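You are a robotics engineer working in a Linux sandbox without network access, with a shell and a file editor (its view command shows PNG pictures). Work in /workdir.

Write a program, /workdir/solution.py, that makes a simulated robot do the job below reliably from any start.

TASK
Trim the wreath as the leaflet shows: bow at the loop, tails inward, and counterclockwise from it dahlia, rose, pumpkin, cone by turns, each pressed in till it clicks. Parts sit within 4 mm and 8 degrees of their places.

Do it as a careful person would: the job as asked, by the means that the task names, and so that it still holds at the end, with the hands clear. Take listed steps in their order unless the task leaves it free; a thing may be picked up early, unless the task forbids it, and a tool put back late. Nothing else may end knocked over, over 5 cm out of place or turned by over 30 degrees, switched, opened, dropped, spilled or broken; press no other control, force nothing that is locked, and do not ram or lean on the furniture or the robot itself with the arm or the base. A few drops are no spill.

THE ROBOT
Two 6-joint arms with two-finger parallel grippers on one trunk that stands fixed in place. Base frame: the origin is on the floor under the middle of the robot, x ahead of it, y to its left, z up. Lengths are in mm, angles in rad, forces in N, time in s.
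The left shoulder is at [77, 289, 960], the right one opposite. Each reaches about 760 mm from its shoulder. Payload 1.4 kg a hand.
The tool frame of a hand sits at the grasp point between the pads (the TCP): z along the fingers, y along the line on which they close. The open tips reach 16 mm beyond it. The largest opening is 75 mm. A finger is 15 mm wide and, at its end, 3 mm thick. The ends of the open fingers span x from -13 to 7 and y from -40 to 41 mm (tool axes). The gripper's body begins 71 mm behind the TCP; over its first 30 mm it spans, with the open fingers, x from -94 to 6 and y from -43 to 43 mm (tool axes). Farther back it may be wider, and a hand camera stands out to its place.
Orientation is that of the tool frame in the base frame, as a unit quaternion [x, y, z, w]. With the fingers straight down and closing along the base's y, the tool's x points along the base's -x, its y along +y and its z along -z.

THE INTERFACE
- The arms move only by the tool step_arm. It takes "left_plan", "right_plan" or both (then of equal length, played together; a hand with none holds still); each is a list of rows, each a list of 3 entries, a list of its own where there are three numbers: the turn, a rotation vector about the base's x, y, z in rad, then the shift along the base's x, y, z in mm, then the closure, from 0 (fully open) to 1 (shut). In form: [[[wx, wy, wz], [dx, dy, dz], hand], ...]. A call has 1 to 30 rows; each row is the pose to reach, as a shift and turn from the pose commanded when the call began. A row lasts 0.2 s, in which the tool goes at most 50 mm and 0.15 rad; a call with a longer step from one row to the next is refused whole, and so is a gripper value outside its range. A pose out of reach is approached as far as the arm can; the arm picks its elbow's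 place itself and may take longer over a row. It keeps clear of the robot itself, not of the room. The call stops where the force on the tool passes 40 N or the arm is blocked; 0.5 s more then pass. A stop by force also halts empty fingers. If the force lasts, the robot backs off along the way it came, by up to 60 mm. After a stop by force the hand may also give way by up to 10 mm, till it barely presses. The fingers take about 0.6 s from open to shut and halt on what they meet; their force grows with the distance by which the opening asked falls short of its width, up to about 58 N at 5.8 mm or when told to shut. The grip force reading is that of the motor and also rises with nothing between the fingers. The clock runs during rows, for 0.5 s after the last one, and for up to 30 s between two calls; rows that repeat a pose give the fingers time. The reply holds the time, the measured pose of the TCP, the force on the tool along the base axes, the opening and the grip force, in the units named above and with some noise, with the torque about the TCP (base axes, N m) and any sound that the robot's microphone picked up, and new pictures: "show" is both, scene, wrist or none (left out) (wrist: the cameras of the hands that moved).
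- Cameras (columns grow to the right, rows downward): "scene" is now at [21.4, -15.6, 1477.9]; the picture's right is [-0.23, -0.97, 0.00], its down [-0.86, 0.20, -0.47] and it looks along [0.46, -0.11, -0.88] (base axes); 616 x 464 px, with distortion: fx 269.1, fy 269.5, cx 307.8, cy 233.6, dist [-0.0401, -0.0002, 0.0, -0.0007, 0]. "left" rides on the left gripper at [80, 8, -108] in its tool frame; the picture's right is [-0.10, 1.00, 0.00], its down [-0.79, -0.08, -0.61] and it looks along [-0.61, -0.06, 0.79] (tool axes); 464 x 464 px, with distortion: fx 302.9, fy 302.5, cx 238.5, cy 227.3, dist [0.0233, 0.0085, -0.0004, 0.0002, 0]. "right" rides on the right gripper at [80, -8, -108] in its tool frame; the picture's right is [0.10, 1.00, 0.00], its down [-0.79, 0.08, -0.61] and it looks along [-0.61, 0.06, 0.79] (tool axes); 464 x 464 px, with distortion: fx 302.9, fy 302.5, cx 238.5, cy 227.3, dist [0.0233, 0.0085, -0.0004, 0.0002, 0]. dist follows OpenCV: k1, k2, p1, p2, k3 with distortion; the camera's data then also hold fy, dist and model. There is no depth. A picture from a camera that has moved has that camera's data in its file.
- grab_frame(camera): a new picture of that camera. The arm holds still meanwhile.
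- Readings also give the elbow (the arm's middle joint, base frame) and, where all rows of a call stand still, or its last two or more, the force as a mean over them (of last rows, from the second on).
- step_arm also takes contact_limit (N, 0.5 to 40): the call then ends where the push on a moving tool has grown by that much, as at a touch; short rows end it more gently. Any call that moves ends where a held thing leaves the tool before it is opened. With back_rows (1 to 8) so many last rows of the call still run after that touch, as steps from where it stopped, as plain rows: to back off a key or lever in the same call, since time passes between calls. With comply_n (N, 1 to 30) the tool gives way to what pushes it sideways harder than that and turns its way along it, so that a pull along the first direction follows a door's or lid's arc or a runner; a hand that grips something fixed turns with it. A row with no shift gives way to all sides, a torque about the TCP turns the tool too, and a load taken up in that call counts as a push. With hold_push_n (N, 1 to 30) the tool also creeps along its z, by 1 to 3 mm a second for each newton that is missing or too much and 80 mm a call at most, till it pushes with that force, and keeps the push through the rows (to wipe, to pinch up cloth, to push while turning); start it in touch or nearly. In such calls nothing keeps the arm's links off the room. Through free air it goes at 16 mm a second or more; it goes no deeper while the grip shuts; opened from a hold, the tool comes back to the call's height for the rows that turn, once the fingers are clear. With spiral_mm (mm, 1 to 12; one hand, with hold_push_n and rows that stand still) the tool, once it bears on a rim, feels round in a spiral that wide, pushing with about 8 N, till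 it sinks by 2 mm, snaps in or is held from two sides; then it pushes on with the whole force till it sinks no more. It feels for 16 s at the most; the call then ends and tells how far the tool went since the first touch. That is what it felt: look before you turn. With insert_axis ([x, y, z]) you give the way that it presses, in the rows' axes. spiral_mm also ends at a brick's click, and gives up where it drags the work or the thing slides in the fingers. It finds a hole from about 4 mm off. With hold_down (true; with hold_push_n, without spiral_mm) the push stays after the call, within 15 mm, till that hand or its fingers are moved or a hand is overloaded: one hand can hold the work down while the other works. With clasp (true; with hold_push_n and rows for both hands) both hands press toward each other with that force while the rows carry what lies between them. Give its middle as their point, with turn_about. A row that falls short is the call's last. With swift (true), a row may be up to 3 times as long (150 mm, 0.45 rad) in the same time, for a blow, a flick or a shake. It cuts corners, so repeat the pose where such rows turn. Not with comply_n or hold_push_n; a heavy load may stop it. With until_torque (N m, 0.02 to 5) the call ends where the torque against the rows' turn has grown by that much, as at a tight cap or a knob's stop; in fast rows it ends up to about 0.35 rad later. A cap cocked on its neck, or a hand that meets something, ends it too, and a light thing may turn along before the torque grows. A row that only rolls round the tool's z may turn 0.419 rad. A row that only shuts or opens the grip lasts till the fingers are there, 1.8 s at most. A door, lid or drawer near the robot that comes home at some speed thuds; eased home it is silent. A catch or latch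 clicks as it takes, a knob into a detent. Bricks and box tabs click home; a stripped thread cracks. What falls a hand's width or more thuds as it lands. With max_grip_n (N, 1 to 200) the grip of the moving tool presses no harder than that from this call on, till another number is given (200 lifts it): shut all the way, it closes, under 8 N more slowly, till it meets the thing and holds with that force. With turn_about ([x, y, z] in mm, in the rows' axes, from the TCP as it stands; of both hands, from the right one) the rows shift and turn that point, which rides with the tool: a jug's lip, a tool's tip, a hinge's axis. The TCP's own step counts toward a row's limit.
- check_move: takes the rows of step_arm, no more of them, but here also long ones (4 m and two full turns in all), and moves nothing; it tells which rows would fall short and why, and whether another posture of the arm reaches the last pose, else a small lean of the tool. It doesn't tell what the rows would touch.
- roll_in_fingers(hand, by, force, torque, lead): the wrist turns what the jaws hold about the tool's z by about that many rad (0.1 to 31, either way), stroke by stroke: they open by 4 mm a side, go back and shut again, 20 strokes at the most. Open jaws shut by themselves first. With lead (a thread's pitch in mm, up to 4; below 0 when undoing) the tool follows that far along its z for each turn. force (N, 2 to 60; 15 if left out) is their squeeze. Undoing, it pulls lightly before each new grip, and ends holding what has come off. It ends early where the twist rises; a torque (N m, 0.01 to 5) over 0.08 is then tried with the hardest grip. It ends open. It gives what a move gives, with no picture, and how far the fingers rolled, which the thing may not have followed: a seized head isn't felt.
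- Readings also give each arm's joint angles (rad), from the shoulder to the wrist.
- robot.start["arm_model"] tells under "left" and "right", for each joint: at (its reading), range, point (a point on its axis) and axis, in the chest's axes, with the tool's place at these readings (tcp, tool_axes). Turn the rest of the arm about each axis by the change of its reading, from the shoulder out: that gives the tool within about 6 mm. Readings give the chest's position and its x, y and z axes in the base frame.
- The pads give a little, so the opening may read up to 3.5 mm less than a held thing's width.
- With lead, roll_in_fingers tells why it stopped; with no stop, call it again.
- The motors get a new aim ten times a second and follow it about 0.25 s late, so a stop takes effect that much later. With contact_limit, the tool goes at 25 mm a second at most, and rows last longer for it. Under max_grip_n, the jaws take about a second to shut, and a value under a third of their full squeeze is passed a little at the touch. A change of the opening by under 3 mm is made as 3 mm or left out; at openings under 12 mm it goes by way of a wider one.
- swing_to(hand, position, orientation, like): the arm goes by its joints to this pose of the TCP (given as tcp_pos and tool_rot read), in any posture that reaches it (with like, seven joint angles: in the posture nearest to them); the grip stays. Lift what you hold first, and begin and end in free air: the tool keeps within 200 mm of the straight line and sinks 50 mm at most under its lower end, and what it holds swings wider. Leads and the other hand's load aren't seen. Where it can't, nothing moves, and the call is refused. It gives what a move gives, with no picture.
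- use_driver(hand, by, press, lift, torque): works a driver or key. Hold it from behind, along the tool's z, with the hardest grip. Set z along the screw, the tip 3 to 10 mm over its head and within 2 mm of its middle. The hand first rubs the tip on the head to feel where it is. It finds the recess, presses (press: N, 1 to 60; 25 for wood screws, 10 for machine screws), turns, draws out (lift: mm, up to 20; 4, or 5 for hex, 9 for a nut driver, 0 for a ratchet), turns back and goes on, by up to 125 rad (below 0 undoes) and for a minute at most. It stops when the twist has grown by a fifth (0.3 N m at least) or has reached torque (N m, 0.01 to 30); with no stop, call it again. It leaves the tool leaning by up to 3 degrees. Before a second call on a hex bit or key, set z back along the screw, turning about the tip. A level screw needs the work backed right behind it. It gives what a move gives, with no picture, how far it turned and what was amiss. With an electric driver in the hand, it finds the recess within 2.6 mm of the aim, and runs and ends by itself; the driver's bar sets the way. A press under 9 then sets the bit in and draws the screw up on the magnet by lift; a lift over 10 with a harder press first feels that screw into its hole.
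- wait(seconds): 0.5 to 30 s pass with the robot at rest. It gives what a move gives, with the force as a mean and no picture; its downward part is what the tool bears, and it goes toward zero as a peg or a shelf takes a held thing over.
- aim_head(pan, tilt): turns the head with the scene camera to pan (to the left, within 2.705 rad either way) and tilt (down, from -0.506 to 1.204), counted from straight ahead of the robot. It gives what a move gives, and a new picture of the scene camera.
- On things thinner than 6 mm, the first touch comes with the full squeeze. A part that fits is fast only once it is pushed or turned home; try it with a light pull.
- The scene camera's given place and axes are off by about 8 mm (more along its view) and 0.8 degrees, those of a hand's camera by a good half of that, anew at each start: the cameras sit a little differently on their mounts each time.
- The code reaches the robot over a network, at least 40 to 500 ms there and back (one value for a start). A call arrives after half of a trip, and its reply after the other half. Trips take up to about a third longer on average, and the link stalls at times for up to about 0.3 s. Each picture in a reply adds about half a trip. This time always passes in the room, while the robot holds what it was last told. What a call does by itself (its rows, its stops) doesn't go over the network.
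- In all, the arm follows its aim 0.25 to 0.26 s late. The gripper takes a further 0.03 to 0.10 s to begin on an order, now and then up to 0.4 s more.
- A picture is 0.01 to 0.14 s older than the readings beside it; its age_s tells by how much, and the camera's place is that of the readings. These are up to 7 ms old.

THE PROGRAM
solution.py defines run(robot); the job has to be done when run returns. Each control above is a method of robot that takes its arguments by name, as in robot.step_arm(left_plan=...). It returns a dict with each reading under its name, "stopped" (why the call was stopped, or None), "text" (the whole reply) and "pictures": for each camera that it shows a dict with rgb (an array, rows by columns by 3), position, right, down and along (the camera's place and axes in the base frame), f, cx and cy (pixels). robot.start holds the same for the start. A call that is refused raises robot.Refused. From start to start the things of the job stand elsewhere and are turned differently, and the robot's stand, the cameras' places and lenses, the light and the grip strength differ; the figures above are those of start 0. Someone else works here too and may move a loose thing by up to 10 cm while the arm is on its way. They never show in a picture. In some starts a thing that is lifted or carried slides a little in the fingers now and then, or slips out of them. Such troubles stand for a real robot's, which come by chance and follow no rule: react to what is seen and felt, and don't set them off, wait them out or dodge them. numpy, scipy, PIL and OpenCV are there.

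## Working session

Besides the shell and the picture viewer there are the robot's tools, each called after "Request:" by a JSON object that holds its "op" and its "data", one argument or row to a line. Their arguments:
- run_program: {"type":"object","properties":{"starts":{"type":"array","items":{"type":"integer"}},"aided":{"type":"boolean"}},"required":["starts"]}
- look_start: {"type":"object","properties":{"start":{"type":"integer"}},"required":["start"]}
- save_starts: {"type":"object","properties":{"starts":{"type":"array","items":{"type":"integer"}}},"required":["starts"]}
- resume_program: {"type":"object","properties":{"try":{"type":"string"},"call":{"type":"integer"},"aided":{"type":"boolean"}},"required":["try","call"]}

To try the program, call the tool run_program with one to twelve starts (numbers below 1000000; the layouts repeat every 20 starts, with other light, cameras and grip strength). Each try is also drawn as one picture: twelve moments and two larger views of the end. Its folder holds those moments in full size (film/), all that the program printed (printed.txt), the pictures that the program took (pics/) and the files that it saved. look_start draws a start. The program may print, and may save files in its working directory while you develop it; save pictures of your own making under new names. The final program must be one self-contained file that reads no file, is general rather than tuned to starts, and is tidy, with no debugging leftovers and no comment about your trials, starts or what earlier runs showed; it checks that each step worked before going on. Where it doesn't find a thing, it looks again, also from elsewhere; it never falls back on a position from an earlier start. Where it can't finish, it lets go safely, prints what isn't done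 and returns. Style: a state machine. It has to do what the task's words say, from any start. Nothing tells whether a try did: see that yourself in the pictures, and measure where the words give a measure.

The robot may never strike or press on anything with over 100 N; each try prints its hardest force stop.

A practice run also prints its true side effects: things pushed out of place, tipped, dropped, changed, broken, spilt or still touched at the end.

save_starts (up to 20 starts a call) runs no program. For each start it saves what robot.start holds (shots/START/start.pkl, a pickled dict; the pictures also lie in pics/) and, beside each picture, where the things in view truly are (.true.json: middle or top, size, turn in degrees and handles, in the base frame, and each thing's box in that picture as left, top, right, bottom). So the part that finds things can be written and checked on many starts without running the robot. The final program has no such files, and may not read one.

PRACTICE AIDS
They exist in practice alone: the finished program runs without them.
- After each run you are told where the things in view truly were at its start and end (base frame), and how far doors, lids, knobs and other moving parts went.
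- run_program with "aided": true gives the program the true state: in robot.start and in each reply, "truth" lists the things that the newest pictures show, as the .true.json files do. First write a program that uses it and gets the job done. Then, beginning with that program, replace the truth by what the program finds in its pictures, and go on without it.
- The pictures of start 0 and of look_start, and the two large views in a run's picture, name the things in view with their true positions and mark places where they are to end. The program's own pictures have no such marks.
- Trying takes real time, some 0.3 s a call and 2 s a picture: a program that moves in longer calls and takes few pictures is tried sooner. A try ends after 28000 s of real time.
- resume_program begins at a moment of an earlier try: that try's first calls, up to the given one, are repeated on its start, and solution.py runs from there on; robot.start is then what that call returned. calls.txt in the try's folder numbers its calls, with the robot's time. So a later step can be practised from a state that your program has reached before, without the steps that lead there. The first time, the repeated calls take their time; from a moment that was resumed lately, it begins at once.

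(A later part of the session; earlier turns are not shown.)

```bash
cd /workdir; cat src/a_head.py src/b_kin.py src/c_cam.py src/d_body.py
```

```text
"""Trims the fall wreath: dahlias, roses, pumpkins, cones and last the bow.

Lengths are in mm and angles in rad unless a name or a call of rad() says otherwise.
"""
import itertools
from dataclasses import dataclass, field

import cv2
import numpy as np
from scipy.spatial.transform import Rotation

rad = np.radians
UP = np.array([0.0, 0.0, 1.0])
TABLE_Z = 740.0
BOARD_Z = 758.0
HANDS = {"left": 1, "right": -1}
OTHER = {"left": "right", "right": "left"}


# ---------------------------------------------------------------- geometry

def norm(v):
    return np.linalg.norm(v, axis=-1)


def unit(v):
    v = np.asarray(v, float)
    return v / np.maximum(norm(v), 1e-9)[..., None]


def angle_between(a, b):
    return np.arccos(np.clip((unit(a) * unit(b)).sum(-1), -1, 1))


def turn(vector):
    return Rotation.from_rotvec(vector).as_matrix()


def turn_vector(matrix):
    return Rotation.from_matrix(matrix).as_rotvec()


def axis_turn(axis, angle):
    """Rotation matrices about the x (0), y (1) or z (2) axis, one for each angle."""
    angle = np.asarray(angle, float)
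    i, j = (axis + 1) % 3, (axis + 2) % 3
    out = np.zeros(angle.shape + (3, 3))
    out[..., axis, axis] = 1
    out[..., i, i] = out[..., j, j] = np.cos(angle)
    out[..., j, i] = np.sin(angle)
    out[..., i, j] = -out[..., j, i]
    return out


def apply(rot, v):
    return (rot @ np.asarray(v, float)[..., None])[..., 0]


def frame(z, y):
    """The axes with this z and a y as near to the given one as can be."""
    z = unit(z)
    x = unit(np.cross(y, z))
    return np.stack([x, np.cross(z, x), np.broadcast_to(z, x.shape)], -1)


@dataclass
class Pose:
    """A place and its axes; both may carry leading dimensions for many poses at once."""
    pos: np.ndarray
    rot: np.ndarray

    def __matmul__(self, other):
        return Pose(self.pos + apply(self.rot, other.pos), self.rot @ other.rot)

    def __getitem__(self, index):
        return Pose(self.pos[index], self.rot[index])

    def inverse(self):
        back = np.swapaxes(self.rot, -1, -2)
        return Pose(-apply(back, self.pos), back)

    def place(self, points):
        """Points of this frame, in the frame around it."""
        points = np.asarray(points, float)
        if points.ndim == 1:
            return self.pos + self.rot @ points
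        return points @ np.swapaxes(self.rot, -1, -2) + self.pos[..., None, :]

    def local(self, points):
        return self.inverse().place(points)

    def shifted(self, shift):
        pos = self.pos + shift
        return Pose(pos, np.broadcast_to(self.rot, pos.shape[:-1] + (3, 3)))

    def nudged(self, step):
        """Turned about its own origin by step[:3] and shifted by step[3:]."""
        return Pose(self.pos + step[3:], turn(step[:3]) @ self.rot)

    def towards(self, other, shares):
        shares = np.asarray(shares, float)[:, None]
        swing = turn_vector(other.rot @ self.rot.T)
        return Pose(self.pos + shares * (other.pos - self.pos), turn(shares * swing) @ self.rot)

    def gap(self, other):
        """Distance and angle to another pose."""
        return norm(other.pos - self.pos), norm(turn_vector(other.rot @ self.rot.T))
# ---------------------------------------------------------------- arm kinematics

UPPER_ARM = 264.0
FOREARM = np.array([245.0, 0.0, 60.0])
WRIST_LINK = 74.0
FLANGE_TO_TOOL = Pose(np.array([166.3, 0.0, -44.0]), np.array([[0.0, 0, 1], [0, 1, 0], [-1, 0, 0]]))
ELBOW_STRAIGHT = np.arctan2(FOREARM[2], FOREARM[0])
JOINT_LOW = np.array([-1.9, -1.45, ELBOW_STRAIGHT + 0.12, -1.5, 0.1, -2.02])
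JOINT_HIGH = np.array([1.9, 2.0, 2.95, 1.5, 3.04, 2.02])
JOINT_STIFFNESS = 1000 * np.array([80.0, 80.0, 80.0, 10.0, 10.0, 10.0])
FINGERS_DOWN = np.diag([-1.0, 1.0, -1.0])
FULL_OPENING = 75.0


def arm_base(hand):
    return np.array([60.0, 300.0 * HANDS[hand], 960.0])


def forward(hand, q):
    """The tool's pose and the places of shoulder, elbow, wrist and flange for joint angles q."""
    side = HANDS[hand]
    rot = axis_turn(2, -side * q[..., 0])
    shoulder = arm_base(hand) + 20.0 * rot[..., 0]
    rot = rot @ axis_turn(1, q[..., 1])
    elbow = shoulder + UPPER_ARM * rot[..., 2]
    rot = rot @ axis_turn(1, q[..., 2] - np.pi / 2)
    wrist = elbow + rot @ FOREARM
    rot = rot @ axis_turn(1, q[..., 3])
    flange = wrist + WRIST_LINK * rot[..., 0]
    rot = rot @ axis_turn(2, side * (q[..., 4] - np.pi / 2)) @ axis_turn(0, -side * q[..., 5])
    return Pose(flange, rot) @ FLANGE_TO_TOOL, np.stack([shoulder, elbow, wrist, flange], -2)


def inverse(hand, tool):
    """Joint angles for a tool pose, elbow up; a pose beyond reach gets an overstretched elbow."""
    side = HANDS[hand]
    flange = tool @ FLANGE_TO_TOOL.inverse()
    offset = flange.pos - arm_base(hand)
    yaw = np.arctan2(offset[..., 1], offset[..., 0])
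    m = axis_turn(2, -yaw) @ flange.rot
    pitch = (np.arctan2(-m[..., 2, 0], m[..., 0, 0]) + np.pi / 2) % (2 * np.pi) - np.pi / 2
    sway = np.arcsin(np.clip(m[..., 1, 0], -1, 1))
    roll = np.arctan2(-m[..., 1, 2], m[..., 1, 1])
    out = norm(offset[..., :2]) - 20.0 - WRIST_LINK * np.cos(pitch)
    high = offset[..., 2] + WRIST_LINK * np.sin(pitch)
    length = norm(FOREARM)
    cosine = (out ** 2 + high ** 2 - UPPER_ARM ** 2 - length ** 2) / (2 * UPPER_ARM * length)
    bend = np.arccos(np.clip(cosine, -1, 1)) - np.maximum(cosine - 1, 0)
    shoulder = np.arctan2(out, high) - np.arctan2(length * np.sin(bend), UPPER_ARM + length * np.cos(bend))
    elbow = bend + ELBOW_STRAIGHT
    return np.stack([-side * yaw, shoulder, elbow, pitch - shoulder - elbow + np.pi / 2,
                     side * sway + np.pi / 2, -side * roll], -1)


def joint_strain(hand, q, point, force):
    """How far beyond q the soft joints have to be aimed for a point of the tool to push with this force."""
    poses = forward(hand, q + np.vstack([np.zeros(6), 1e-4 * np.eye(6)]))[0]
    places = poses.place(point)
    return (places[1:] - places[0]) @ force / 1e-4 / JOINT_STIFFNESS


def joint_room(q):
    """How far the tightest joint is from its limit."""
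    return np.minimum(q - JOINT_LOW, JOINT_HIGH - q).min(-1)


def leaning(azimuth, lean, roll=0.0):
    """Tool axes with the fingers leaning from straight down towards an azimuth, the camera under them."""
    return axis_turn(2, azimuth) @ axis_turn(1, -np.asarray(lean)) @ FINGERS_DOWN @ axis_turn(2, roll)


def outward(hand, point):
    offset = np.asarray(point)[..., :2] - arm_base(hand)[:2]
    return np.arctan2(offset[..., 1], offset[..., 0])


class ArmModel:
    """How an arm and its camera truly stand for the joint angles that the motors read.

    The errors are: six joint offsets, the base's shift and tilt, the sag of four joints,
    the play of two wrist joints, and the turn and shift of the camera on its mount.
    """
    PRIOR = np.r_[0.0, rad(0.55), np.zeros(7), rad([0.0, -1.05, 0.03, 0.0, 0.3, 0.48, 0.13, 0.14]), np.zeros(6)]
    SPREAD = np.r_[rad([0.5, 0.5, 0.5, 2.7, 2.7, 2.7]), 12.0, 12.0, 5.0,
                   rad([0.4, 0.4, 0.02, 0.03, 0.1, 0.2, 0.04, 0.05]), rad([0.35] * 3), [5.0] * 3]
    BASE_PLAY = rad(0.1)

    def __init__(self, hand, mount):
        self.hand = hand
        self.given_mount = mount
        self.errors = self.PRIOR.copy()

    def _bend(self, q, errors):
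        tool, joints = forward(self.hand, q)
        weight = tool.place([-36.0, 0.0, -96.0])
        radial = unit(joints[..., 0, :] - arm_base(self.hand))
        shoulder, elbow, wrist, flange = np.moveaxis((joints * radial[..., None, :]).sum(-1), -1, 0)
        at_wrist = (weight * radial).sum(-1) - wrist + 0.25 * (flange - wrist)
        at_elbow = at_wrist + 2.0 * (wrist - elbow)
        at_shoulder = at_elbow + 3.25 * (elbow - shoulder)
        sway_axis = HANDS[self.hand] * np.cross(unit(joints[..., 3, :] - joints[..., 2, :]), np.cross(UP, radial))
        at_flange = (np.cross(UP, weight - joints[..., 3, :]) * sway_axis).sum(-1)
        torques = np.stack([at_shoulder, at_elbow, at_wrist, at_flange], -1) * 0.00981
        bend = np.zeros(np.broadcast_shapes(q.shape, errors[..., :6].shape)) + errors[..., :6]
        bend[..., 1:5] += errors[..., 11:15] * torques
        bend[..., 3:5] += errors[..., 15:17] * np.tanh(torques[..., 2:] / 0.1)
        return bend

    def _base(self, errors):
        tilt = axis_turn(0, errors[..., 9]) @ axis_turn(1, errors[..., 10])
        return Pose(arm_base(self.hand) + errors[..., 6:9] - tilt @ arm_base(self.hand), tilt)

    def tool(self, q, errors=None):
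        errors = self.errors if errors is None else errors
        return self._base(errors) @ forward(self.hand, q + self._bend(q, errors))[0]

    def mount(self, errors=None):
        errors = self.errors if errors is None else errors
        return Pose(self.given_mount.pos + errors[..., 20:], turn(errors[..., 17:20]) @ self.given_mount.rot)

    def joints(self, tool):
        """The motor angles that bring the tool truly to this pose."""
        q = inverse(self.hand, self._base(self.errors).inverse() @ tool)
        return q - self._bend(q - self._bend(q, self.errors), self.errors)
# ---------------------------------------------------------------- cameras

def given_pose(picture):
    u, _, v = np.linalg.svd(np.array([picture["right"], picture["down"], picture["along"]], float).T)
    return Pose(np.array(picture["position"], float), u @ v)


class View:
    """A picture with its lens and the camera's pose as far as it is known."""

    def __init__(self, camera, picture):
        self.camera = camera
        self.rgb = np.ascontiguousarray(picture["rgb"])
        self.focal = np.array([picture["f"], picture.get("fy", picture["f"])], float)
        self.centre = np.array([picture["cx"], picture["cy"]], float)
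        self.dist = np.array(picture.get("dist", np.zeros(5)), float)
        self.pose = given_pose(picture)
        self.q = self.tool = self.opening = None

    def pixels(self, local):
        """Pixels of points given in the camera's axes; points behind it fall far outside."""
        xy = local[..., :2] / np.maximum(local[..., 2:], 1e-3)
        xy = xy / np.maximum(norm(xy) / 2.0, 1.0)[..., None]
        x, y = xy[..., 0], xy[..., 1]
        k1, k2, p1, p2, k3 = self.dist
        r = x * x + y * y
        gain = 1 + r * (k1 + r * (k2 + r * k3))
        bent = np.stack([x * gain + 2 * p1 * x * y + p2 * (r + 2 * x * x),
                         y * gain + p1 * (r + 2 * y * y) + 2 * p2 * x * y], -1)
        return bent * self.focal + self.centre

    def project(self, points):
        return self.pixels((np.asarray(points, float) - self.pose.pos) @ self.pose.rot)

    def rays(self, pixels):
        matrix = np.array([[self.focal[0], 0, self.centre[0]], [0, self.focal[1], self.centre[1]], [0, 0, 1]])
        flat = cv2.undistortPoints(np.asarray(pixels, float).reshape(-1, 1, 2), matrix, self.dist)[:, 0]
        return unit(np.c_[flat, np.ones(len(flat))] @ self.pose.rot.T)

    def at_height(self, pixels, z):
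        rays = self.rays(pixels)
        return self.pose.pos + rays * ((z - self.pose.pos[2]) / np.minimum(rays[:, 2], -1e-3))[:, None]

    def inside(self, pixels, border=0):
        return ((pixels >= border) & (pixels <= np.array(self.rgb.shape[1::-1]) - 1 - border)).all(-1)


def sample(image, pixels, outside=0.0):
    """An image's values at pixels of any shape, interpolated."""
    flat = np.asarray(pixels, np.float32).reshape(-1, 2)
    padded = np.zeros((-(-len(flat) // 512) * 512, 2), np.float32)
    padded[:len(flat)] = flat
    values = cv2.remap(image, padded.reshape(-1, 512, 2), None, cv2.INTER_LINEAR,
                       borderMode=cv2.BORDER_CONSTANT, borderValue=(outside,) * 4)
    return values.reshape((-1,) + image.shape[2:])[:len(flat)].reshape(np.shape(pixels)[:-1] + image.shape[2:])


def blur(image, sigma):
    return cv2.GaussianBlur(image, (0, 0), sigma)


def disc(radius):
    return cv2.getStructuringElement(cv2.MORPH_ELLIPSE, (2 * radius + 1, 2 * radius + 1))
# ---------------------------------------------------------------- moving the arms

MOST_ROWS = 30


class Body:
    """Both arms, moved by their true poses as far as the calibration knows them."""

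    def __init__(self, robot):
        self.robot = robot
        self.reading = dict(robot.start)
        self.play = dict.fromkeys(HANDS, 0.0)
        self.closure = {hand: float(np.clip(1 - self.width(hand) / FULL_OPENING, 0, 1)) for hand in HANDS}
        self.models = {hand: ArmModel(hand, self.read(hand).inverse() @ given_pose(robot.start["pictures"][hand]))
                       for hand in HANDS}

    def read(self, hand):
        return Pose(np.array(self.reading[hand + "_tcp_pos"], float),
                    Rotation.from_quat(self.reading[hand + "_tool_rot"]).as_matrix())

    def width(self, hand):
        return float(self.reading[hand + "_width"])

    def force(self, hand):
        return np.array(self.reading[hand + "_wrist_force"], float)

    def q(self, hand, read=None):
        """The joint angles, with the play of the first joint taken out."""
        return inverse(hand, self.read(hand) if read is None else read) - np.eye(6)[0] * self.play[hand]

    def tool(self, hand):
        return self.models[hand].tool(self.q(hand))

    def call(self, control, **arguments):
        before = {hand: self.q(hand)[0] for hand in HANDS}
        reply = getattr(self.robot, control)(**arguments)
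        self.reading.update(reply)
        for hand in HANDS:
            slack = self.play[hand] + self.q(hand)[0] - before[hand]
            self.play[hand] = np.clip(slack, -ArmModel.BASE_PLAY, ArmModel.BASE_PLAY)
        return reply

    def look(self, hand):
        view = View(hand, self.call("grab_frame", camera=hand)["pictures"][hand])
        view.q = self.q(hand, view.pose @ self.models[hand].given_mount.inverse())
        view.opening = self.width(hand)
        return self.repose(view)

    def repose(self, view):
        """Gives a hand's picture the camera pose of the present calibration."""
        model = self.models[view.camera]
        view.tool = model.tool(view.q)
        view.pose = view.tool @ model.mount()
        return view

    def follow(self, hand, path, pace=1.0, rest=0, start=None, **options):
        """Moves through a list of joint angles; tells why it was stopped, or None.

        The path counts from where the arm is, or, while it pushes, from the start it was aimed at.
        """
        path = np.vstack([self.q(hand) if start is None else start, path])
        fine = np.concatenate([np.linspace(a, b, 40, endpoint=False) for a, b in zip(path, path[1:])] + [path[-1:]])
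        poses = forward(hand, fine)[0]
        shift = norm(np.diff(poses.pos, axis=0)) / 44.0
        swing = norm(turn_vector(poses.rot[1:] @ np.swapaxes(poses.rot[:-1], 1, 2))) / 0.135
        rows = np.r_[0, np.cumsum(np.maximum(shift, swing) / pace + 1e-9)]
        marks = np.linspace(0, rows[-1], int(np.ceil(rows[-1])) + 1)[1:]
        stations = np.stack([np.interp(marks, rows, joint) for joint in fine.T], 1)
        stations = np.vstack([stations] + [stations[-1]] * rest)
        origin = poses[0]
        for chunk in np.array_split(stations, -(-len(stations) // MOST_ROWS)):
            aims = forward(hand, chunk)[0]
            stopped = self.step(hand, aims.pos - origin.pos, turn_vector(aims.rot @ origin.rot.T), **options)["stopped"]
            if stopped:
                return stopped
            origin = aims[-1]
        return None

    def step(self, hand, shifts, turns=None, **options):
        turns = np.zeros((len(shifts), 3)) if turns is None else turns
        plan = [[list(map(float, a)), list(map(float, b)), self.closure[hand]] for a, b in zip(turns, shifts)]
        return self.call("step_arm", **{hand + "_plan": plan}, **options)

    def straight(self, hand, goal, **options):
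        here = self.tool(hand)
        count = 1 + int(here.gap(goal)[0] / 25 + here.gap(goal)[1] / 0.15)
        return self.follow(hand, self.models[hand].joints(here.towards(goal, np.arange(1, count + 1) / count)), **options)

    def settle(self, hand, goal, within=1.0, tries=4):
        """Corrects what the soft joints leave of a move; tells how far off the tool still is."""
        for attempt in range(tries):
            if self.tool(hand).gap(goal)[0] < within or self.straight(hand, goal, pace=0.3):
                break
        return self.tool(hand).gap(goal)[0]

    def grip(self, hand, opening, **options):
        self.closure[hand] = float(np.clip(1 - opening / FULL_OPENING, 0, 1))
        self.step(hand, np.zeros((2, 3)), **options)
        return self.width(hand)
```

```bash
cd /workdir; cat src/e_boards.py src/f_room.py
```

```text
# ---------------------------------------------------------------- ring, racks and calibration

RING_INNER, RING_OUTER = 94.0, 166.0
HOLE_ANGLES = rad(np.r_[0.0, np.linspace(31.0, 329.0, 16)])
HOLE_RADII = np.r_[130.0, [142.0, 118.0] * 8]
RING_HOLES = np.c_[HOLE_RADII * np.cos(HOLE_ANGLES), HOLE_RADII * np.sin(HOLE_ANGLES)]
RACK_HOLES = np.array(list(itertools.product([-120.0, -40.0, 40.0, 120.0], [-40.0, 40.0])))
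RACK_HALF = np.array([147.0, 67.0])


@dataclass
class Board:
    """A flat wooden thing with a known pattern of holes; where is its x, y and yaw."""
    pattern: np.ndarray
    where: np.ndarray

    def pose(self, where=None):
        where = self.where if where is None else where
        return Pose(np.r_[where[:2], BOARD_Z], axis_turn(2, where[2]))

    def holes(self, where=None):
        return self.pose(where).place(np.c_[self.pattern, np.zeros(len(self.pattern))])


def find_holes(rgb):
    """Pixels of small dark spots that have plain wood all round them."""
    image = blur(rgb.astype(np.float32), 0.7)
    red = image[..., 0]
    dark = red < 0.6 * cv2.morphologyEx(red, cv2.MORPH_CLOSE, disc(15))
    count, labels, stats, _ = cv2.connectedComponentsWithStats(dark.astype(np.uint8))
    found = []
    for label in range(1, count):
        x, y, w, h, area = stats[label]
        if area < 4 or max(w, h) > 36 or min(x, y) < 4 or x + w > rgb.shape[1] - 4 or y + h > rgb.shape[0] - 4:
            continue
        window = np.s_[y - 4:y + h + 4, x - 4:x + w + 4]
        spot = (labels[window] == label).astype(np.uint8)
        r, g, b = image[window][cv2.dilate(spot, disc(4)) > cv2.dilate(spot, disc(2))].T
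        level = np.median(r)
        wooden = np.mean((r > 1.25 * b) & (r > 1.06 * g) & (r < 1.8 * g))
        if wooden < 0.9 or np.percentile(r, 8) < 0.78 * level or red[window][spot > 0].min() > 0.55 * level:
            continue
        weight = np.clip((0.9 - red[window] / level) / 0.4, 0, 1) * cv2.dilate(spot, disc(1))
        rows, columns = np.mgrid[window]
        found.append(np.array([(weight * columns).sum(), (weight * rows).sum()]) / weight.sum())
    return np.array(found).reshape(-1, 2)


def pair_up(spots, expected, slopes):
    """Pairs spots with expected pixels that may be off together, by slopes @ unit noise.

    Returns the evidence over the best rival pairing, the spots' and the pixels' indices.
    """
    count = len(expected)
    flat = slopes.reshape(2 * count, -1)
    start = flat @ flat.T + np.diag(0.35 ** 2 + 0.03 ** 2 * (flat ** 2).sum(1))

    def evidence(mean, cover):
        blocks = cover.reshape(count, 2, count, 2)[np.arange(count), :, np.arange(count)] + 1e-6 * np.eye(2)
        miss = spots[:, None] - mean.reshape(-1, 2)
        square = np.einsum("sni,nij,snj->sn", miss, np.linalg.inv(blocks), miss)
        return np.where(square < 16, 10.0 - 0.5 * np.log(np.linalg.det(blocks)) - square / 2, -np.inf)

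    found = {frozenset(): 0.0}
    for seed in map(tuple, np.argwhere(evidence(expected, start) > -6)):
        if any(seed in pairs for pairs in found):
            continue
        mean, cover, pairs, total = expected.ravel(), start, [], 0.0
        gains, pair = evidence(mean, cover), seed
        while not pairs or gains[pair] > 0:
            total += gains[pair]
            pairs.append(pair)
            rows = slice(2 * pair[1], 2 * pair[1] + 2)
            gain = cover[:, rows] @ np.linalg.inv(cover[rows, rows])
            mean, cover = mean + gain @ (spots[pair[0]] - mean[rows]), cover - gain @ cover[rows]
            gains = evidence(mean, cover)
            gains[[spot for spot, _ in pairs]] = gains[:, [hole for _, hole in pairs]] = -np.inf
            pair = np.unravel_index(gains.argmax(), gains.shape)
        found[frozenset(pairs)] = total
    best = max(found, key=found.get)
    rival = max(total for pairs, total in found.items() if not pairs & best)
    return (found[best] - rival, *np.array(sorted(best), int).reshape(-1, 2).T)


class Calibration:
    """Fits the errors of both arms and the boards' places to the holes and fingertips seen."""
    WOBBLE = rad([0.06, 0.06, 0.06, 0.09, 0.12, 0.09])
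    BOARD_SPREAD = [9.0, 9.0, rad(1.5)]

    def __init__(self, models, boards):
        self.models = models
        self.boards = boards
        size = len(ArmModel.PRIOR)
        self.slots = {hand: np.arange(size) + size * i for i, hand in enumerate(HANDS)}
        self.board_slots = 2 * size + np.arange(3 * len(boards))
        self.mean = self._state()
        self.prior = self.doubt = np.diag(np.r_[ArmModel.SPREAD, ArmModel.SPREAD, self.BOARD_SPREAD * len(boards)] ** 2)
        self.sightings = []

    def _state(self):
        return np.concatenate([self.models[hand].errors for hand in HANDS] + [board.where for board in self.boards])

    def holes(self, nudge=0.0):
        places = (self._state()[self.board_slots] + nudge).reshape(-1, 3)
        return np.concatenate([board.holes(where) for board, where in zip(self.boards, places)])

    def _expect(self, view, fingertips=False):
        """Pixels of all holes (or the fingertips), and their slopes by the state and by this pose's wobble."""
        model = self.models[view.camera]
        steps = model.SPREAD * 1e-3
        errors = model.errors + np.vstack([np.zeros(len(steps)), np.diag(steps)])
        cameras = model.mount(errors) if fingertips else model.tool(view.q, errors) @ model.mount(errors)
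        seen = view.pixels(cameras.local(FINGERTIPS if fingertips else self.holes()))
        slopes = np.zeros(seen.shape[1:] + self.mean.shape)
        slopes[..., self.slots[view.camera]] = np.moveaxis(seen[1:] - seen[0], 0, -1) / steps
        if not fingertips:
            for slot, nudge in zip(self.board_slots, 1e-4 * np.eye(len(self.board_slots))):
                slopes[..., slot] = (view.pixels(cameras[0].local(self.holes(nudge))) - seen[0]) / 1e-4
        return seen[0], slopes, slopes[..., self.slots[view.camera][:6]] * self.WOBBLE

    def match(self, view):
        """The indices of the holes that a hand's picture surely shows, and their pixels."""
        spots = find_holes(view.rgb)
        expected, slopes, wobble = self._expect(view)
        near = np.flatnonzero(view.inside(expected, -60))
        if len(spots) and len(near):
            spread = np.concatenate([slopes @ np.linalg.cholesky(self.doubt), 1.5 * wobble], -1)
            evidence, mine, theirs = pair_up(spots, expected[near], 1.3 * spread[near])
            if evidence > 12:
                return near[theirs], spots[mine]
        return np.zeros(0, int), np.zeros((0, 2))

    def add(self, view):
        """Takes in a hand's picture and gives it the best pose; tells which holes it showed."""
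        indices, pixels = self.match(view)
        if len(indices):
            self.sightings.append((view, indices, pixels, False))
            self.solve()
        model, q = self.models[view.camera], view.q
        view.tool = model.tool(q)
        if len(indices):
            expected, _, wobble = self._expect(view)
            wobble = 2.0 * wobble[indices].reshape(-1, 6)
            miss = (pixels - expected[indices]).ravel()
            q = q + 2.0 * self.WOBBLE * np.linalg.solve(wobble.T @ wobble + 0.3 ** 2 * np.eye(6), wobble.T @ miss)
        view.pose = model.tool(q) @ model.mount()
        return indices

    def add_fingertips(self, views):
        pixels = find_fingertips(views, self.models[views[0].camera].mount())
        if pixels is not None:
            self.sightings.append((views[0], [0, 1], pixels, True))
            self.solve()
        return pixels is not None

    def solve(self):
        for step in range(2):
            normal = np.linalg.inv(self.prior)
            pull = normal @ (self.mean - self._state())
            for view, indices, pixels, fingertips in self.sightings:
                expected, slopes, wobble = (a[indices].reshape(2 * len(indices), -1) for a in self._expect(view, fingertips))
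                noise = (0.7 if fingertips else 0.3) ** 2 * np.eye(len(wobble)) + wobble @ wobble.T
                white = np.linalg.inv(np.linalg.cholesky(noise))
                miss, slopes = white @ (pixels.ravel() - expected[:, 0]), white @ slopes
                trust = 1 / (1 + (miss / 4) ** 2) if step else np.ones(len(miss))
                normal += slopes.T @ (slopes * trust[:, None])
                pull += slopes.T @ (miss * trust)
            self.doubt = np.linalg.inv(normal)
            state = self._state() + self.doubt @ pull
            for hand in HANDS:
                self.models[hand].errors = state[self.slots[hand]]
            for board, where in zip(self.boards, state[self.board_slots].reshape(-1, 3)):
                board.where = where

    def digest(self):
        """Folds the pictures so far into the prior; the boards may creep a little from here on."""
        self.doubt[self.board_slots, self.board_slots] += np.array([0.4, 0.4, rad(0.15)] * len(self.boards)) ** 2
        self.mean, self.prior, self.sightings = self._state(), self.doubt, []

    def relocate(self, board, where):
        """A board has been moved and is now about there."""
        self.digest()
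        slots = self.board_slots.reshape(-1, 3)[[other is board for other in self.boards]][0]
        self.doubt[slots, slots] += np.square(self.BOARD_SPREAD)
        board.where = self.mean[slots] = where


FINGERTIPS = np.array([[4.7, -38.7, 16.0], [4.7, 38.7, 16.0]])


def find_fingertips(views, mount):
    """Pixels of the open fingers' ends, from pictures in which only the background changes."""
    image = blur(np.max([view.rgb.max(2) for view in views], 0).astype(np.float32), 0.6)
    found = []
    for tip in FINGERTIPS:
        near, root = views[0].pixels(mount.local([tip, tip + [0.0, 3.0 * np.sign(tip[1]), -20.0]]))
        along = unit(near - root)
        steps = np.arange(-28.0, 28.0, 0.25)
        grid = near + steps[:, None, None] * along + steps[None, :, None] * [along[1], -along[0]]
        patch = sample(image, grid)
        dark = (patch < np.percentile(patch, [3, 50]).mean()).astype(np.uint8)
        _, labels = cv2.connectedComponents(dark)
        finger = labels == np.bincount(labels[0][dark[0] > 0], minlength=1).argmax()
        end = np.flatnonzero(finger.any(1)).max()
        if not dark[0].any() or end > len(steps) - 8:
            return None
        found.append(grid[max(end - 8, 0):end + 1][finger[max(end - 8, 0):end + 1]].mean(0))
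    span, expected = np.diff(found, axis=0)[0], np.diff(views[0].pixels(mount.local(FINGERTIPS)), axis=0)[0]
    return np.array(found) if norm(span - expected) < 0.09 * norm(expected) else None
# ---------------------------------------------------------------- the table, from the head's picture

CELL = 2.0
GRID_X, GRID_Y = np.arange(120.0, 1000.0, CELL), np.arange(-760.0, 760.0, CELL)
GRID = np.stack(np.meshgrid(GRID_X, GRID_Y, indexing="ij"), -1)
BLOCK_HALF = np.array([28.0, 28.0, 13.0])
LEAFLET_WIDTH, LEAFLET_RISE = 420.0, np.array([148.0, 0.0, 265.0])


def lift(xy, z):
    xy = np.asarray(xy, float)
    return np.concatenate([xy, np.full(xy.shape[:-1] + (1,), z)], -1)


def from_above(view, image, z):
    return sample(image, view.project(lift(GRID, z)))


def at_grid(plan, xy):
    return sample(plan, (xy[..., ::-1] - [GRID_Y[0], GRID_X[0]]) / CELL)


def peak(plan):
    index = np.unravel_index(plan.argmax(), plan.shape)
    return GRID[index], plan[index]


def box_distance(local, half):
    beyond = np.abs(local) - half
    return norm(np.maximum(beyond, 0)) + np.minimum(beyond.max(-1), 0)


def in_plan(where, xy):
    """Points of the table's plane in the axes of a thing at (x, y, yaw)."""
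    return (xy - where[:2]) @ axis_turn(2, where[2])[:2, :2]


def stencil_fit(plan, outline, size):
    """For every cell, how well a shape there is filled and has an empty border."""
    steps = np.arange(-size, size + 1, CELL)
    distance = outline(np.stack(np.meshgrid(steps, steps, indexing="ij"), -1))
    body, border = distance < -3, (distance > 5) & (distance < 17)
    return cv2.filter2D(plan.astype(np.float32), -1, body / body.sum() - border / border.sum(),
                        borderType=cv2.BORDER_CONSTANT)


def ring_distance(xy):
    return np.abs(norm(xy) - (RING_INNER + RING_OUTER) / 2) - (RING_OUTER - RING_INNER) / 2


def fit_dots(dots, pattern, centre, yaws):
    """The place near a centre at which a pattern of holes covers most dark dots."""
    shifts = centre + np.array(list(itertools.product(np.arange(-12.0, 12.1, 1.5), repeat=2)))
    turned = pattern @ np.swapaxes(axis_turn(2, yaws)[:, :2, :2], 1, 2)
    scores = at_grid(dots, shifts[:, None, None] + turned).mean(-1)
    shift, yaw = np.unravel_index(scores.argmax(), scores.shape)
    return Board(pattern, np.r_[shifts[shift], yaws[yaw]])


def find_leaflet(view, ring):
    """The middle of the leaflet's foot and its yaw, from the four edges of the slanted sheet."""
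    light = np.log(blur(view.rgb.astype(np.float32).mean(2), 0.7) + 5)
    along, across = np.linspace(0.03, 0.97, 16)[:, None], np.array([0.0, LEAFLET_WIDTH, 0.0])
    edges = [((along - 0.5) * across, -unit(LEAFLET_RISE)), ((along - 0.5) * across + LEAFLET_RISE, unit(LEAFLET_RISE)),
             (along * LEAFLET_RISE + across / 2, unit(across)), (along * LEAFLET_RISE - across / 2, -unit(across))]
    feet = ring.where[:2] + np.array(list(itertools.product(np.arange(170.0, 380, 5), np.arange(-220.0, 220, 5))))
    best = (-np.inf, None)
    for yaw in rad(np.arange(-22.0, 22.1, 2)):
        sheets = Pose(lift(feet, TABLE_Z), axis_turn(2, yaw))
        steps = [sample(light, view.project(sheets.place(points - 5 * out)))
                 - sample(light, view.project(sheets.place(points + 5 * out))) for points, out in edges]
        scores = np.clip(np.concatenate(steps, 1), -0.2, 0.2).mean(1)
        if scores.max() > best[0]:
            best = (scores.max(), np.r_[feet[scores.argmax()], yaw])
    return best[1]


def strongest_step(profile, places, allowed):
    change = np.convolve(profile, np.r_[np.ones(6), -np.ones(6)], "same")
    return places[np.where(allowed, change, -np.inf).argmax()]


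@dataclass
class Room:
    """The fixed things; block and leaflet are (x, y, yaw), wall is a y and front an x."""
    ring: Board
    racks: list
    block: np.ndarray
    leaflet: np.ndarray
    wall: float
    front: float

    @property
    def left(self):
        """How far to the left the job's things may lie."""
        return max([rack.where[1] for rack in self.racks] + [self.ring.where[1] + 260]) + 215


def find_room(view):
    """Finds the ring, the racks and the table's bounds; None if no ring is in the picture."""
    top = from_above(view, view.rgb, BOARD_Z).astype(np.float32) + 1
    middle = (np.abs(GRID[..., 0] - 560) < 240) & (np.abs(GRID[..., 1]) < 400)
    plain = top.max(2) < 1.3 * top.min(2)
    top /= np.median(top[middle & plain], 0) if (middle & plain).any() else top.mean()
    red, green, blue = np.moveaxis(top, 2, 0)
    centre, fit = peak(stencil_fit(blue < 0.8 * np.maximum(red, green), ring_distance, 186))
    if fit < 0.6:
        return None
    dots = np.clip(1 - red / cv2.morphologyEx(red, cv2.MORPH_CLOSE, disc(4)), 0, 0.5)
    wood = (blue < 0.75 * red) & (green > 0.66 * red) & (green < 0.92 * red) & (red > 0.55)
    dots = blur(dots * (blur(wood.astype(np.float32), 2.0) > 0.45), 0.8)
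    ring = fit_dots(dots, RING_HOLES, centre, rad(np.arange(-180.0, 180)))
    wood &= norm(GRID - ring.where[:2]) > RING_OUTER + 8
    racks = []
    for side in HANDS.values():
        fits = stencil_fit(wood, lambda xy: box_distance(xy, RACK_HALF), 166)
        centre, fit = peak(fits * (np.abs(side * (GRID[..., 1] - ring.where[1]) - 300) < 140))
        if fit > 0.45:
            racks.append(fit_dots(dots, RACK_HOLES, centre, rad(np.arange(-8.0, 8.1))))
            wood &= box_distance(in_plan(racks[-1].where, GRID), RACK_HALF) > 14
    right = min([rack.where[1] - RACK_HALF[1] for rack in racks] + [ring.where[1] - RING_OUTER])
    low = np.log(from_above(view, view.rgb, TABLE_Z).astype(np.float32) + 1)
    beside = low[np.abs(GRID_X - ring.where[0] - 100) < 220]
    warmth = np.percentile(beside[..., 0] - beside[..., 2], 20, 0)
    wall = strongest_step(warmth, GRID_Y, np.abs(GRID_Y - right + 190) < 110)
    before = low[:, np.abs(GRID_Y - ring.where[1]) < 330]
    front = strongest_step(np.median(before[..., 2], 1), GRID_X,
                           (GRID_X > GRID_X[8]) & (GRID_X < ring.where[0] - RING_OUTER - 5))
    wood &= (GRID[..., 0] > front + 15) & (GRID[..., 1] > wall) & (GRID[..., 1] < right)
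    block, _ = peak(stencil_fit(wood, lambda xy: box_distance(xy, BLOCK_HALF[:2]), 46))
    return Room(ring, racks, np.r_[block, 0.0], find_leaflet(view, ring), wall, front)
```

```bash
cd /workdir; cat src/g_parts.py src/h_space.py src/i_pilot.py; ls runs/010_start7; tail -8 runs/010_start7/calls.txt
```

```text
# ---------------------------------------------------------------- the parts

PEG_RADIUS, PEG_LENGTH, COLLAR_RADIUS, STEM_LENGTH = 3.0, 14.0, 7.6, 21.0
STEM_OUTLINE = [(0.0, 2.2), (1.0, PEG_RADIUS), (PEG_LENGTH, PEG_RADIUS), (PEG_LENGTH, COLLAR_RADIUS),
                (STEM_LENGTH, COLLAR_RADIUS)]


class Kind:
    """A sort of part. Its outline lists heights above the peg's tip with the head's radius there."""

    def __init__(self, name, outline, waist, width):
        self.name = name
        self.outline = np.array(outline, float)
        self.waist = waist
        self.width = width
        self.height = self.outline[-1, 0]
        border = np.array([(0.0, 0.0)] + STEM_OUTLINE + outline + [(self.height, 0.0)])
        solid = np.zeros((480, 280), np.uint8)
        cv2.fillPoly(solid, [np.int32(2 * (border[:, ::-1] + [0.0, 90.0]))], 1)
        self.distances = (cv2.distanceTransform(1 - solid, cv2.DIST_L2, 5)
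                          - cv2.distanceTransform(solid, cv2.DIST_L2, 5)) / 2

    def distance(self, local):
        return sample(self.distances, 2 * np.stack([norm(local[..., :2]), local[..., 2] + 90.0], -1), 90.0)

    def spheres(self):
        heights = np.array([3.0, 10.0, 17.0, self.waist, self.height - 8])
        return np.outer(heights, UP), np.array([4.0, 4.0, 9.0, self.width / 2 + 2, 12.0])


DAHLIA = Kind("dahlia", [(21, 4), (25.5, 6), (26, 22), (33, 22), (38, 15), (42, 7)], 30.0, 45.5)
ROSE = Kind("rose", [(21, 4), (26, 6), (27, 11), (32, 17), (39, 20), (44, 15), (47, 8)], 37.0, 38.0)
PUMPKIN = Kind("pumpkin", [(21, 13), (24, 18), (29, 21), (35, 22), (41, 20.5), (46, 17), (49, 11), (49.5, 3), (60, 2)],
               35.0, 42.0)
CONE = Kind("cone", [(21, 13), (27, 18), (36, 20), (48, 19), (58, 15), (66, 10), (70, 3)], 42.0, 41.5)
BOW = Kind("bow", [(21, 44), (42, 44)], 30.0, 20.0)
KINDS = [DAHLIA, ROSE, PUMPKIN, CONE, BOW]


@dataclass(eq=False)
class Part:
    """Its pose has the origin at the peg's tip and z up the stem."""
    kind: Kind
    pose: Pose

    @property
    def middle(self):
        return self.pose.place(self.kind.waist * UP)

    def distance(self, points):
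        return self.kind.distance((points - self.pose.pos) @ self.pose.rot)
# ---------------------------------------------------------------- free space

CLUTTER_Z = 822.0
PLATE_MIDDLE, PLATE_HALF = np.array([50.0, 0.0, 870.0]), np.array([114.0, 412.0, 24.0])
FINGER_SECTIONS = np.array([[16, -6, 6, 2.5], [0, -20, 7, 6], [-20, -38, 8, 11], [-40, -57, 9, 20],
                            [-50, -88, 10, 24], [-66, -92, 11, 24]], float)


def finger_spheres():
    spheres = []
    for z in (14.5, 10.5, 6, 1, -5, -12, -20, -30, -42, -57):
        low, high, thick = (np.interp(-z, -FINGER_SECTIONS[:, 0], column) for column in FINGER_SECTIONS.T[1:])
        count = 2 + int((high - low - thick) / max(6.0, 1.1 * thick))
        spheres += [(x, thick / 2, z, thick / 2) for x in np.linspace(low + thick / 2, high - thick / 2, count)]
    return np.array(spheres)


FINGER = finger_spheres()
PALM = np.array([(x, y, -75, 16) for x in (-80, -56, -32, -8) for y in (-28, 0, 28)]
                + [(-44, 0, z, 33) for z in (-100, -125, -150)]
                + [(-85, 0, -97, 20), (88, 0, -118, 25), (55, 0, -117, 14), (30, 0, -117, 14), (5, 0, -117, 14)], float)


def hand_spheres(opening, load=None):
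    """Centres and radii of spheres that fill a hand and what it holds, in the tool's frame."""
    finger = FINGER + [0.0, opening / 2, 0.0, 0.0]
    spheres = np.vstack([finger, finger * [1, -1, 1, 1], PALM])
    if load is not None:
        centres, radii = load.kind.spheres()
        spheres = np.vstack([spheres, np.c_[load.pose.place(centres), radii]])
    return spheres[:, :3], spheres[:, 3]


def link_spheres(hand, q):
    """Centres and radii of spheres that fill the arm behind the hand."""
    shoulder, elbow, wrist, flange = np.moveaxis(forward(hand, q)[1], -2, 0)
    across = np.cross(UP, wrist - arm_base(hand))
    motor = flange + 62.0 * unit(np.cross(flange - wrist, across))
    centres = [flange, motor, wrist, elbow, (shoulder + elbow) / 2] + [wrist + s * (elbow - wrist) for s in (.25, .5, .75)]
    return np.stack(centres, -2), np.array([45.0, 42.0, 64.0, 66.0, 50.0, 52.0, 52.0, 52.0])


def arm_spheres(model, q, opening, load=None):
    centres, radii = hand_spheres(opening, load)
    links, link_radii = link_spheres(model.hand, q)
    return np.concatenate([model.tool(q).place(centres), links], -2), np.r_[radii, link_radii]


def sphere_gaps(centres, radii, others, other_radii):
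    """The smallest gap between two sets of spheres."""
    square = ((centres ** 2).sum(-1)[..., :, None] + (others ** 2).sum(-1)[..., None, :]
              - 2 * centres @ np.swapaxes(others, -1, -2))
    return (np.sqrt(np.maximum(square, 0)) - radii[:, None] - other_radii).min((-1, -2))


def own_arm_gap(hand, q, centres, radii):
    """Between the palm, as part of an arm's spheres, and the foot and upper link of that arm."""
    palm = slice(2 * len(FINGER), 2 * len(FINGER) + len(PALM))
    shoulder, elbow = np.moveaxis(forward(hand, q)[1], -2, 0)[:2]
    links = np.stack([shoulder - 60 * UP, shoulder, shoulder + (elbow - shoulder) / 3], -2)
    return sphere_gaps(centres[..., palm, :], radii[palm], links, np.array([72.0, 72.0, 60.0]))


def room_distance(room, points):
    """To the wall, the leaflet, the robot's own plate and whatever stands on the next table."""
    x, y = np.moveaxis(in_plan(room.leaflet, points[..., :2]), -1, 0)
    rise, z = unit(LEAFLET_RISE), points[..., 2] - TABLE_Z
    leaflet = np.maximum.reduce([z * rise[0] - x * rise[2], np.abs(y) - LEAFLET_WIDTH / 2, z - LEAFLET_RISE[2]]) - 12
    neighbour = np.maximum(room.left - points[..., 1], z - 170)
    return np.minimum.reduce([points[..., 1] - room.wall, leaflet, neighbour,
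                              box_distance(points - PLATE_MIDDLE, PLATE_HALF)])


def table_distance(room, parts, points):
    """To the table and the things on it."""
    xy, z = points[..., :2], points[..., 2]
    near = [np.maximum(z - TABLE_Z, room.front - 15 - xy[..., 0]),
            np.maximum(ring_distance(xy - room.ring.where[:2]), z - BOARD_Z),
            np.maximum(box_distance(in_plan(room.block, xy), BLOCK_HALF[:2]), z - TABLE_Z - 2 * BLOCK_HALF[2])]
    near += [np.maximum(box_distance(in_plan(rack.where, xy), RACK_HALF), z - BOARD_Z) for rack in room.racks]
    distance = np.minimum.reduce(near)
    low = np.flatnonzero(z.ravel() < CLUTTER_Z + 40)
    for part in parts:
        close = low[np.abs(xy.reshape(-1, 2)[low] - part.middle[:2]).max(1) < 80]
        if len(close):
            distance.flat[close] = np.minimum(distance.flat[close], part.distance(points.reshape(-1, 3)[close]))
    return distance
# ---------------------------------------------------------------- finding ways and viewpoints

REST = np.array([0.0, -0.25, 1.65, 0.2, np.pi / 2, 0.0])


def grid_of(*axes):
    return [values.ravel() for values in np.meshgrid(*axes, indexing="ij")]


def in_open_view(local):
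    """Whether points in a hand camera's axes fall into the picture and clear of the open hand."""
    x, y = np.moveaxis(local[..., :2] / np.maximum(local[..., 2:], 1e-3), -1, 0)
    return (np.abs(x) < 0.68) & (y > -0.68) & ((y < -0.16) | ((np.abs(x) < 0.18) & (y < 0.3)))


class Pilot:
    """Moves the arms through the free air above the things on the table."""

    def __init__(self, body):
        self.body = body
        self.room = None
        self.loads = dict.fromkeys(HANDS)

    def spheres(self, hand, q=None, opening=None):
        return arm_spheres(self.body.models[hand], self.body.q(hand) if q is None else q,
                           self.body.width(hand) if opening is None else opening, self.loads[hand])

    def air(self, hand, q, opening=None, mind_other=True):
        """The room that an arm has at these joint angles."""
        centres, radii = self.spheres(hand, q, opening)
        distance = np.minimum(centres[..., 2] - CLUTTER_Z, room_distance(self.room, centres))
        room = np.minimum((distance - radii).min(-1), own_arm_gap(hand, q, centres, radii))
        if mind_other:
            room = np.minimum(room, sphere_gaps(centres, radii, *self.spheres(OTHER[hand])))
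        return room

    def _free(self, hand, start, goal, margin):
        """Whether the straight way in joint space keeps the margin, or at least what its ends have."""
        shares = np.linspace(0, 1, 3 + int(np.abs(goal - start).max() / 0.045))[:, None]
        room = self.air(hand, start + shares * (goal - start))
        along = np.abs(goal - start).max() * shares[:, 0]
        needed = np.minimum.reduce([room[0] - 2 + 40 * along, room[-1] - 2 + 40 * along[::-1], np.full(len(room), margin)])
        return (room >= needed).all()

    def way(self, hand, goal, margin=12.0):
        """Joint angles to pass on a free way to the goal, or None."""
        start = self.body.q(hand)
        if self._free(hand, start, goal, margin):
            return [goal]
        random = np.random.default_rng(0)
        share = random.uniform(size=(500, 1))
        spread = random.uniform(0.1, 0.6, (500, 1)) * random.normal(size=(500, 6))
        stops = np.vstack([start + share * (goal - start) + spread, REST])
        stops = stops[(joint_room(stops) > 0) & (self.air(hand, stops) > margin)]
        stops = stops[np.argsort(norm(stops - start) + norm(stops - goal))]
        stops = np.vstack([stops[:50], stops[50::8], REST])
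        near, far = [], []
        for stop in stops:
            reached, leads = self._free(hand, start, stop, margin), self._free(hand, stop, goal, margin)
            if reached and leads:
                return [stop, goal]
            near += [stop] * int(reached)
            far += [stop] * int(leads)
        for first, second in itertools.product(near[:8] + near[-2:], far[:8] + far[-2:]):
            if self._free(hand, first, second, margin):
                return [first, second, goal]
        return None

    def travel(self, hand, goal, pace=1.0):
        """Goes to these joint angles; tells whether it got there."""
        for attempt in range(2):
            way = self.way(hand, goal)
            if way is None or self.body.follow(hand, way, pace=pace, rest=1):
                return False
            if np.abs(self.body.q(hand) - goal).max() < 0.045:
                return True
        return False

    def rest(self, hand):
        if np.abs(self.body.q(hand) - REST).max() < 0.06:
            return True
        return self.travel(hand, REST) if self.room else not self.body.follow(hand, [REST])

    def viewpoints(self, hand, target, distances, margin=12.0, mind_other=True):
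        """Joint angles and camera poses from which the open hand's camera sees a point."""
        model = self.body.models[hand]
        swing, lean, roll, distance, drop = grid_of(rad(np.arange(-90, 91, 18)), rad(np.arange(-20, 81, 10)),
                                                    rad(np.arange(-90, 91, 30)), distances, [0.42, 0.2])
        rot = leaning(outward(hand, target) + swing, lean, roll)
        mount = model.mount()
        sight = unit(np.c_[0 * drop, -drop, 1 + 0 * drop]) * distance[:, None]
        tools = Pose(target - apply(rot, mount.place(sight)), rot)
        q = model.joints(tools)
        good = np.flatnonzero((joint_room(q) > 0.03) & (tools.pos[:, 2] > CLUTTER_Z))
        good = good[self.air(hand, q[good], mind_other=mind_other) > margin]
        return q[good], tools[good] @ mount
calls.txt
dev.txt
film
film.png
log.pkl
pics
printed.txt
solution.py
state.pkl
89 163.9 s step_arm
90 165.5 s step_arm
91 166.8 s step_arm
92 168.4 s step_arm
93 171.8 s step_arm
94 174.9 s step_arm
95 178.8 s step_arm
96 179.1 s check_move
```

```bash
cd /workdir; sed -n 36,46p runs/010_start7/calls.txt; grep -n -B3 -A2 CALIBRATED runs/010_start7/dev.txt | cut -c1-220
```

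```text
36 73.6 s grab_frame
37 78.3 s step_arm
38 78.5 s grab_frame
39 80.8 s step_arm
40 81.1 s grab_frame
41 85.7 s step_arm
42 87.2 s step_arm
43 90.2 s step_arm
44 91.9 s step_arm
45 92.9 s step_arm
46 93.9 s step_arm
62-holes [29 27 32 30 28 15 13 14 16  0] [ 0.06  0.81  0.91  1.23  1.27 -1.54]
63-tips True
64- #41 step_arm right {} 16 [-80.1 -35.4 344. ] -> [485.8, -295.5, 1262.8] F [0.1, -0.1, -0.1] w 75.1 0.0 t 85.7 []
65:CALIBRATED 41
66- #42 step_arm right {} 2 [0. 0. 0.] -> [485.3, -296.4, 1262.5] F [-0.2, -0.1, 0.2] w 0.0 46.1 t 87.2 []
67- #43 step_arm right {} 11 [  68.1   95.3 -387.2] -> [554.1, -202.2, 876.8] F [-1.3, -0.9, -0.8] w 0.0 45.9 t 90.2 []
```

Request:
{"op": "resume_program", "data": {
  "try": "010_start7",
  "call": 41,
  "aided": true
}}

```text
start 7: the program ran to its end; ended at 348 s after 197 calls; force stops 0; side effects: none; picture: runs/011_start7/film.png
truly, at the start (base frame, mm): wreath ring middle [508.0, 75.0, 749.0], turned -90.0 degrees; dahlia pick middle [486.0, -315.0, 754.0], turned -126.0 degrees; rose pick middle [496.0, 464.0, 764.0], turned 158.0 degrees; pumpkin pick middle [510.0, -114.0, 758.0], turned 20.0 degrees; cone pick middle [357.0, 449.0, 761.0], turned 153.0 degrees; dahlia pick middle [707.0, 362.0, 762.0], turned 65.0 degrees; rose pick middle [737.0, 446.0, 764.0], turned 131.0 degrees; pumpkin pick middle [430.0, -321.0, 758.0], turned 54.0 degrees; cone pick middle [375.0, -165.0, 781.0], turned -90.0 degrees; dahlia pick middle [616.0, -246.0, 768.0], turned -90.0 degrees; rose pick middle [538.0, 306.0, 770.0], turned -90.0 degrees; pumpkin pick middle [375.0, 305.0, 776.0], turned -90.0 degrees; cone pick middle [615.0, 385.0, 781.0], turned -90.0 degrees; dahlia pick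 middle [376.0, -246.0, 768.0], turned -90.0 degrees; rose pick middle [458.0, 306.0, 770.0], turned -90.0 degrees; cone pick middle [744.0, -201.0, 762.0], turned -157.0 degrees
truly, at the end (base frame, mm): wreath ring middle [507.0, 75.0, 749.0], turned -90.0 degrees; dahlia pick middle [486.0, -315.0, 754.0], turned -126.0 degrees; rose pick middle [496.0, 464.0, 764.0], turned 158.0 degrees; pumpkin pick middle [514.0, -114.0, 758.0], turned 13.0 degrees; cone pick middle [357.0, 449.0, 761.0], turned 153.0 degrees; dahlia pick middle [707.0, 362.0, 762.0], turned 65.0 degrees; rose pick middle [737.0, 446.0, 764.0], turned 131.0 degrees; pumpkin pick middle [430.0, -321.0, 758.0], turned 54.0 degrees; cone pick middle [445.0, -36.0, 779.0], turned -79.0 degrees; dahlia pick middle [616.0, -246.0, 768.0], turned -90.0 degrees; rose pick middle [538.0, 306.0, 770.0], turned -90.0 degrees; pumpkin pick middle [307.0, 186.0, 758.0], turned -114.0 degrees; cone pick middle [615.0, 385.0, 781.0], turned -90.0 degrees; dahlia pick middle [477.0, -117.0, 763.0], turned 79.0 degrees; rose pick middle [655.0, 171.0, 753.0], turned 168.0 degrees; pumpkin pick middle [756.0, -313.0, 758.0], turned -47.0 degrees
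```

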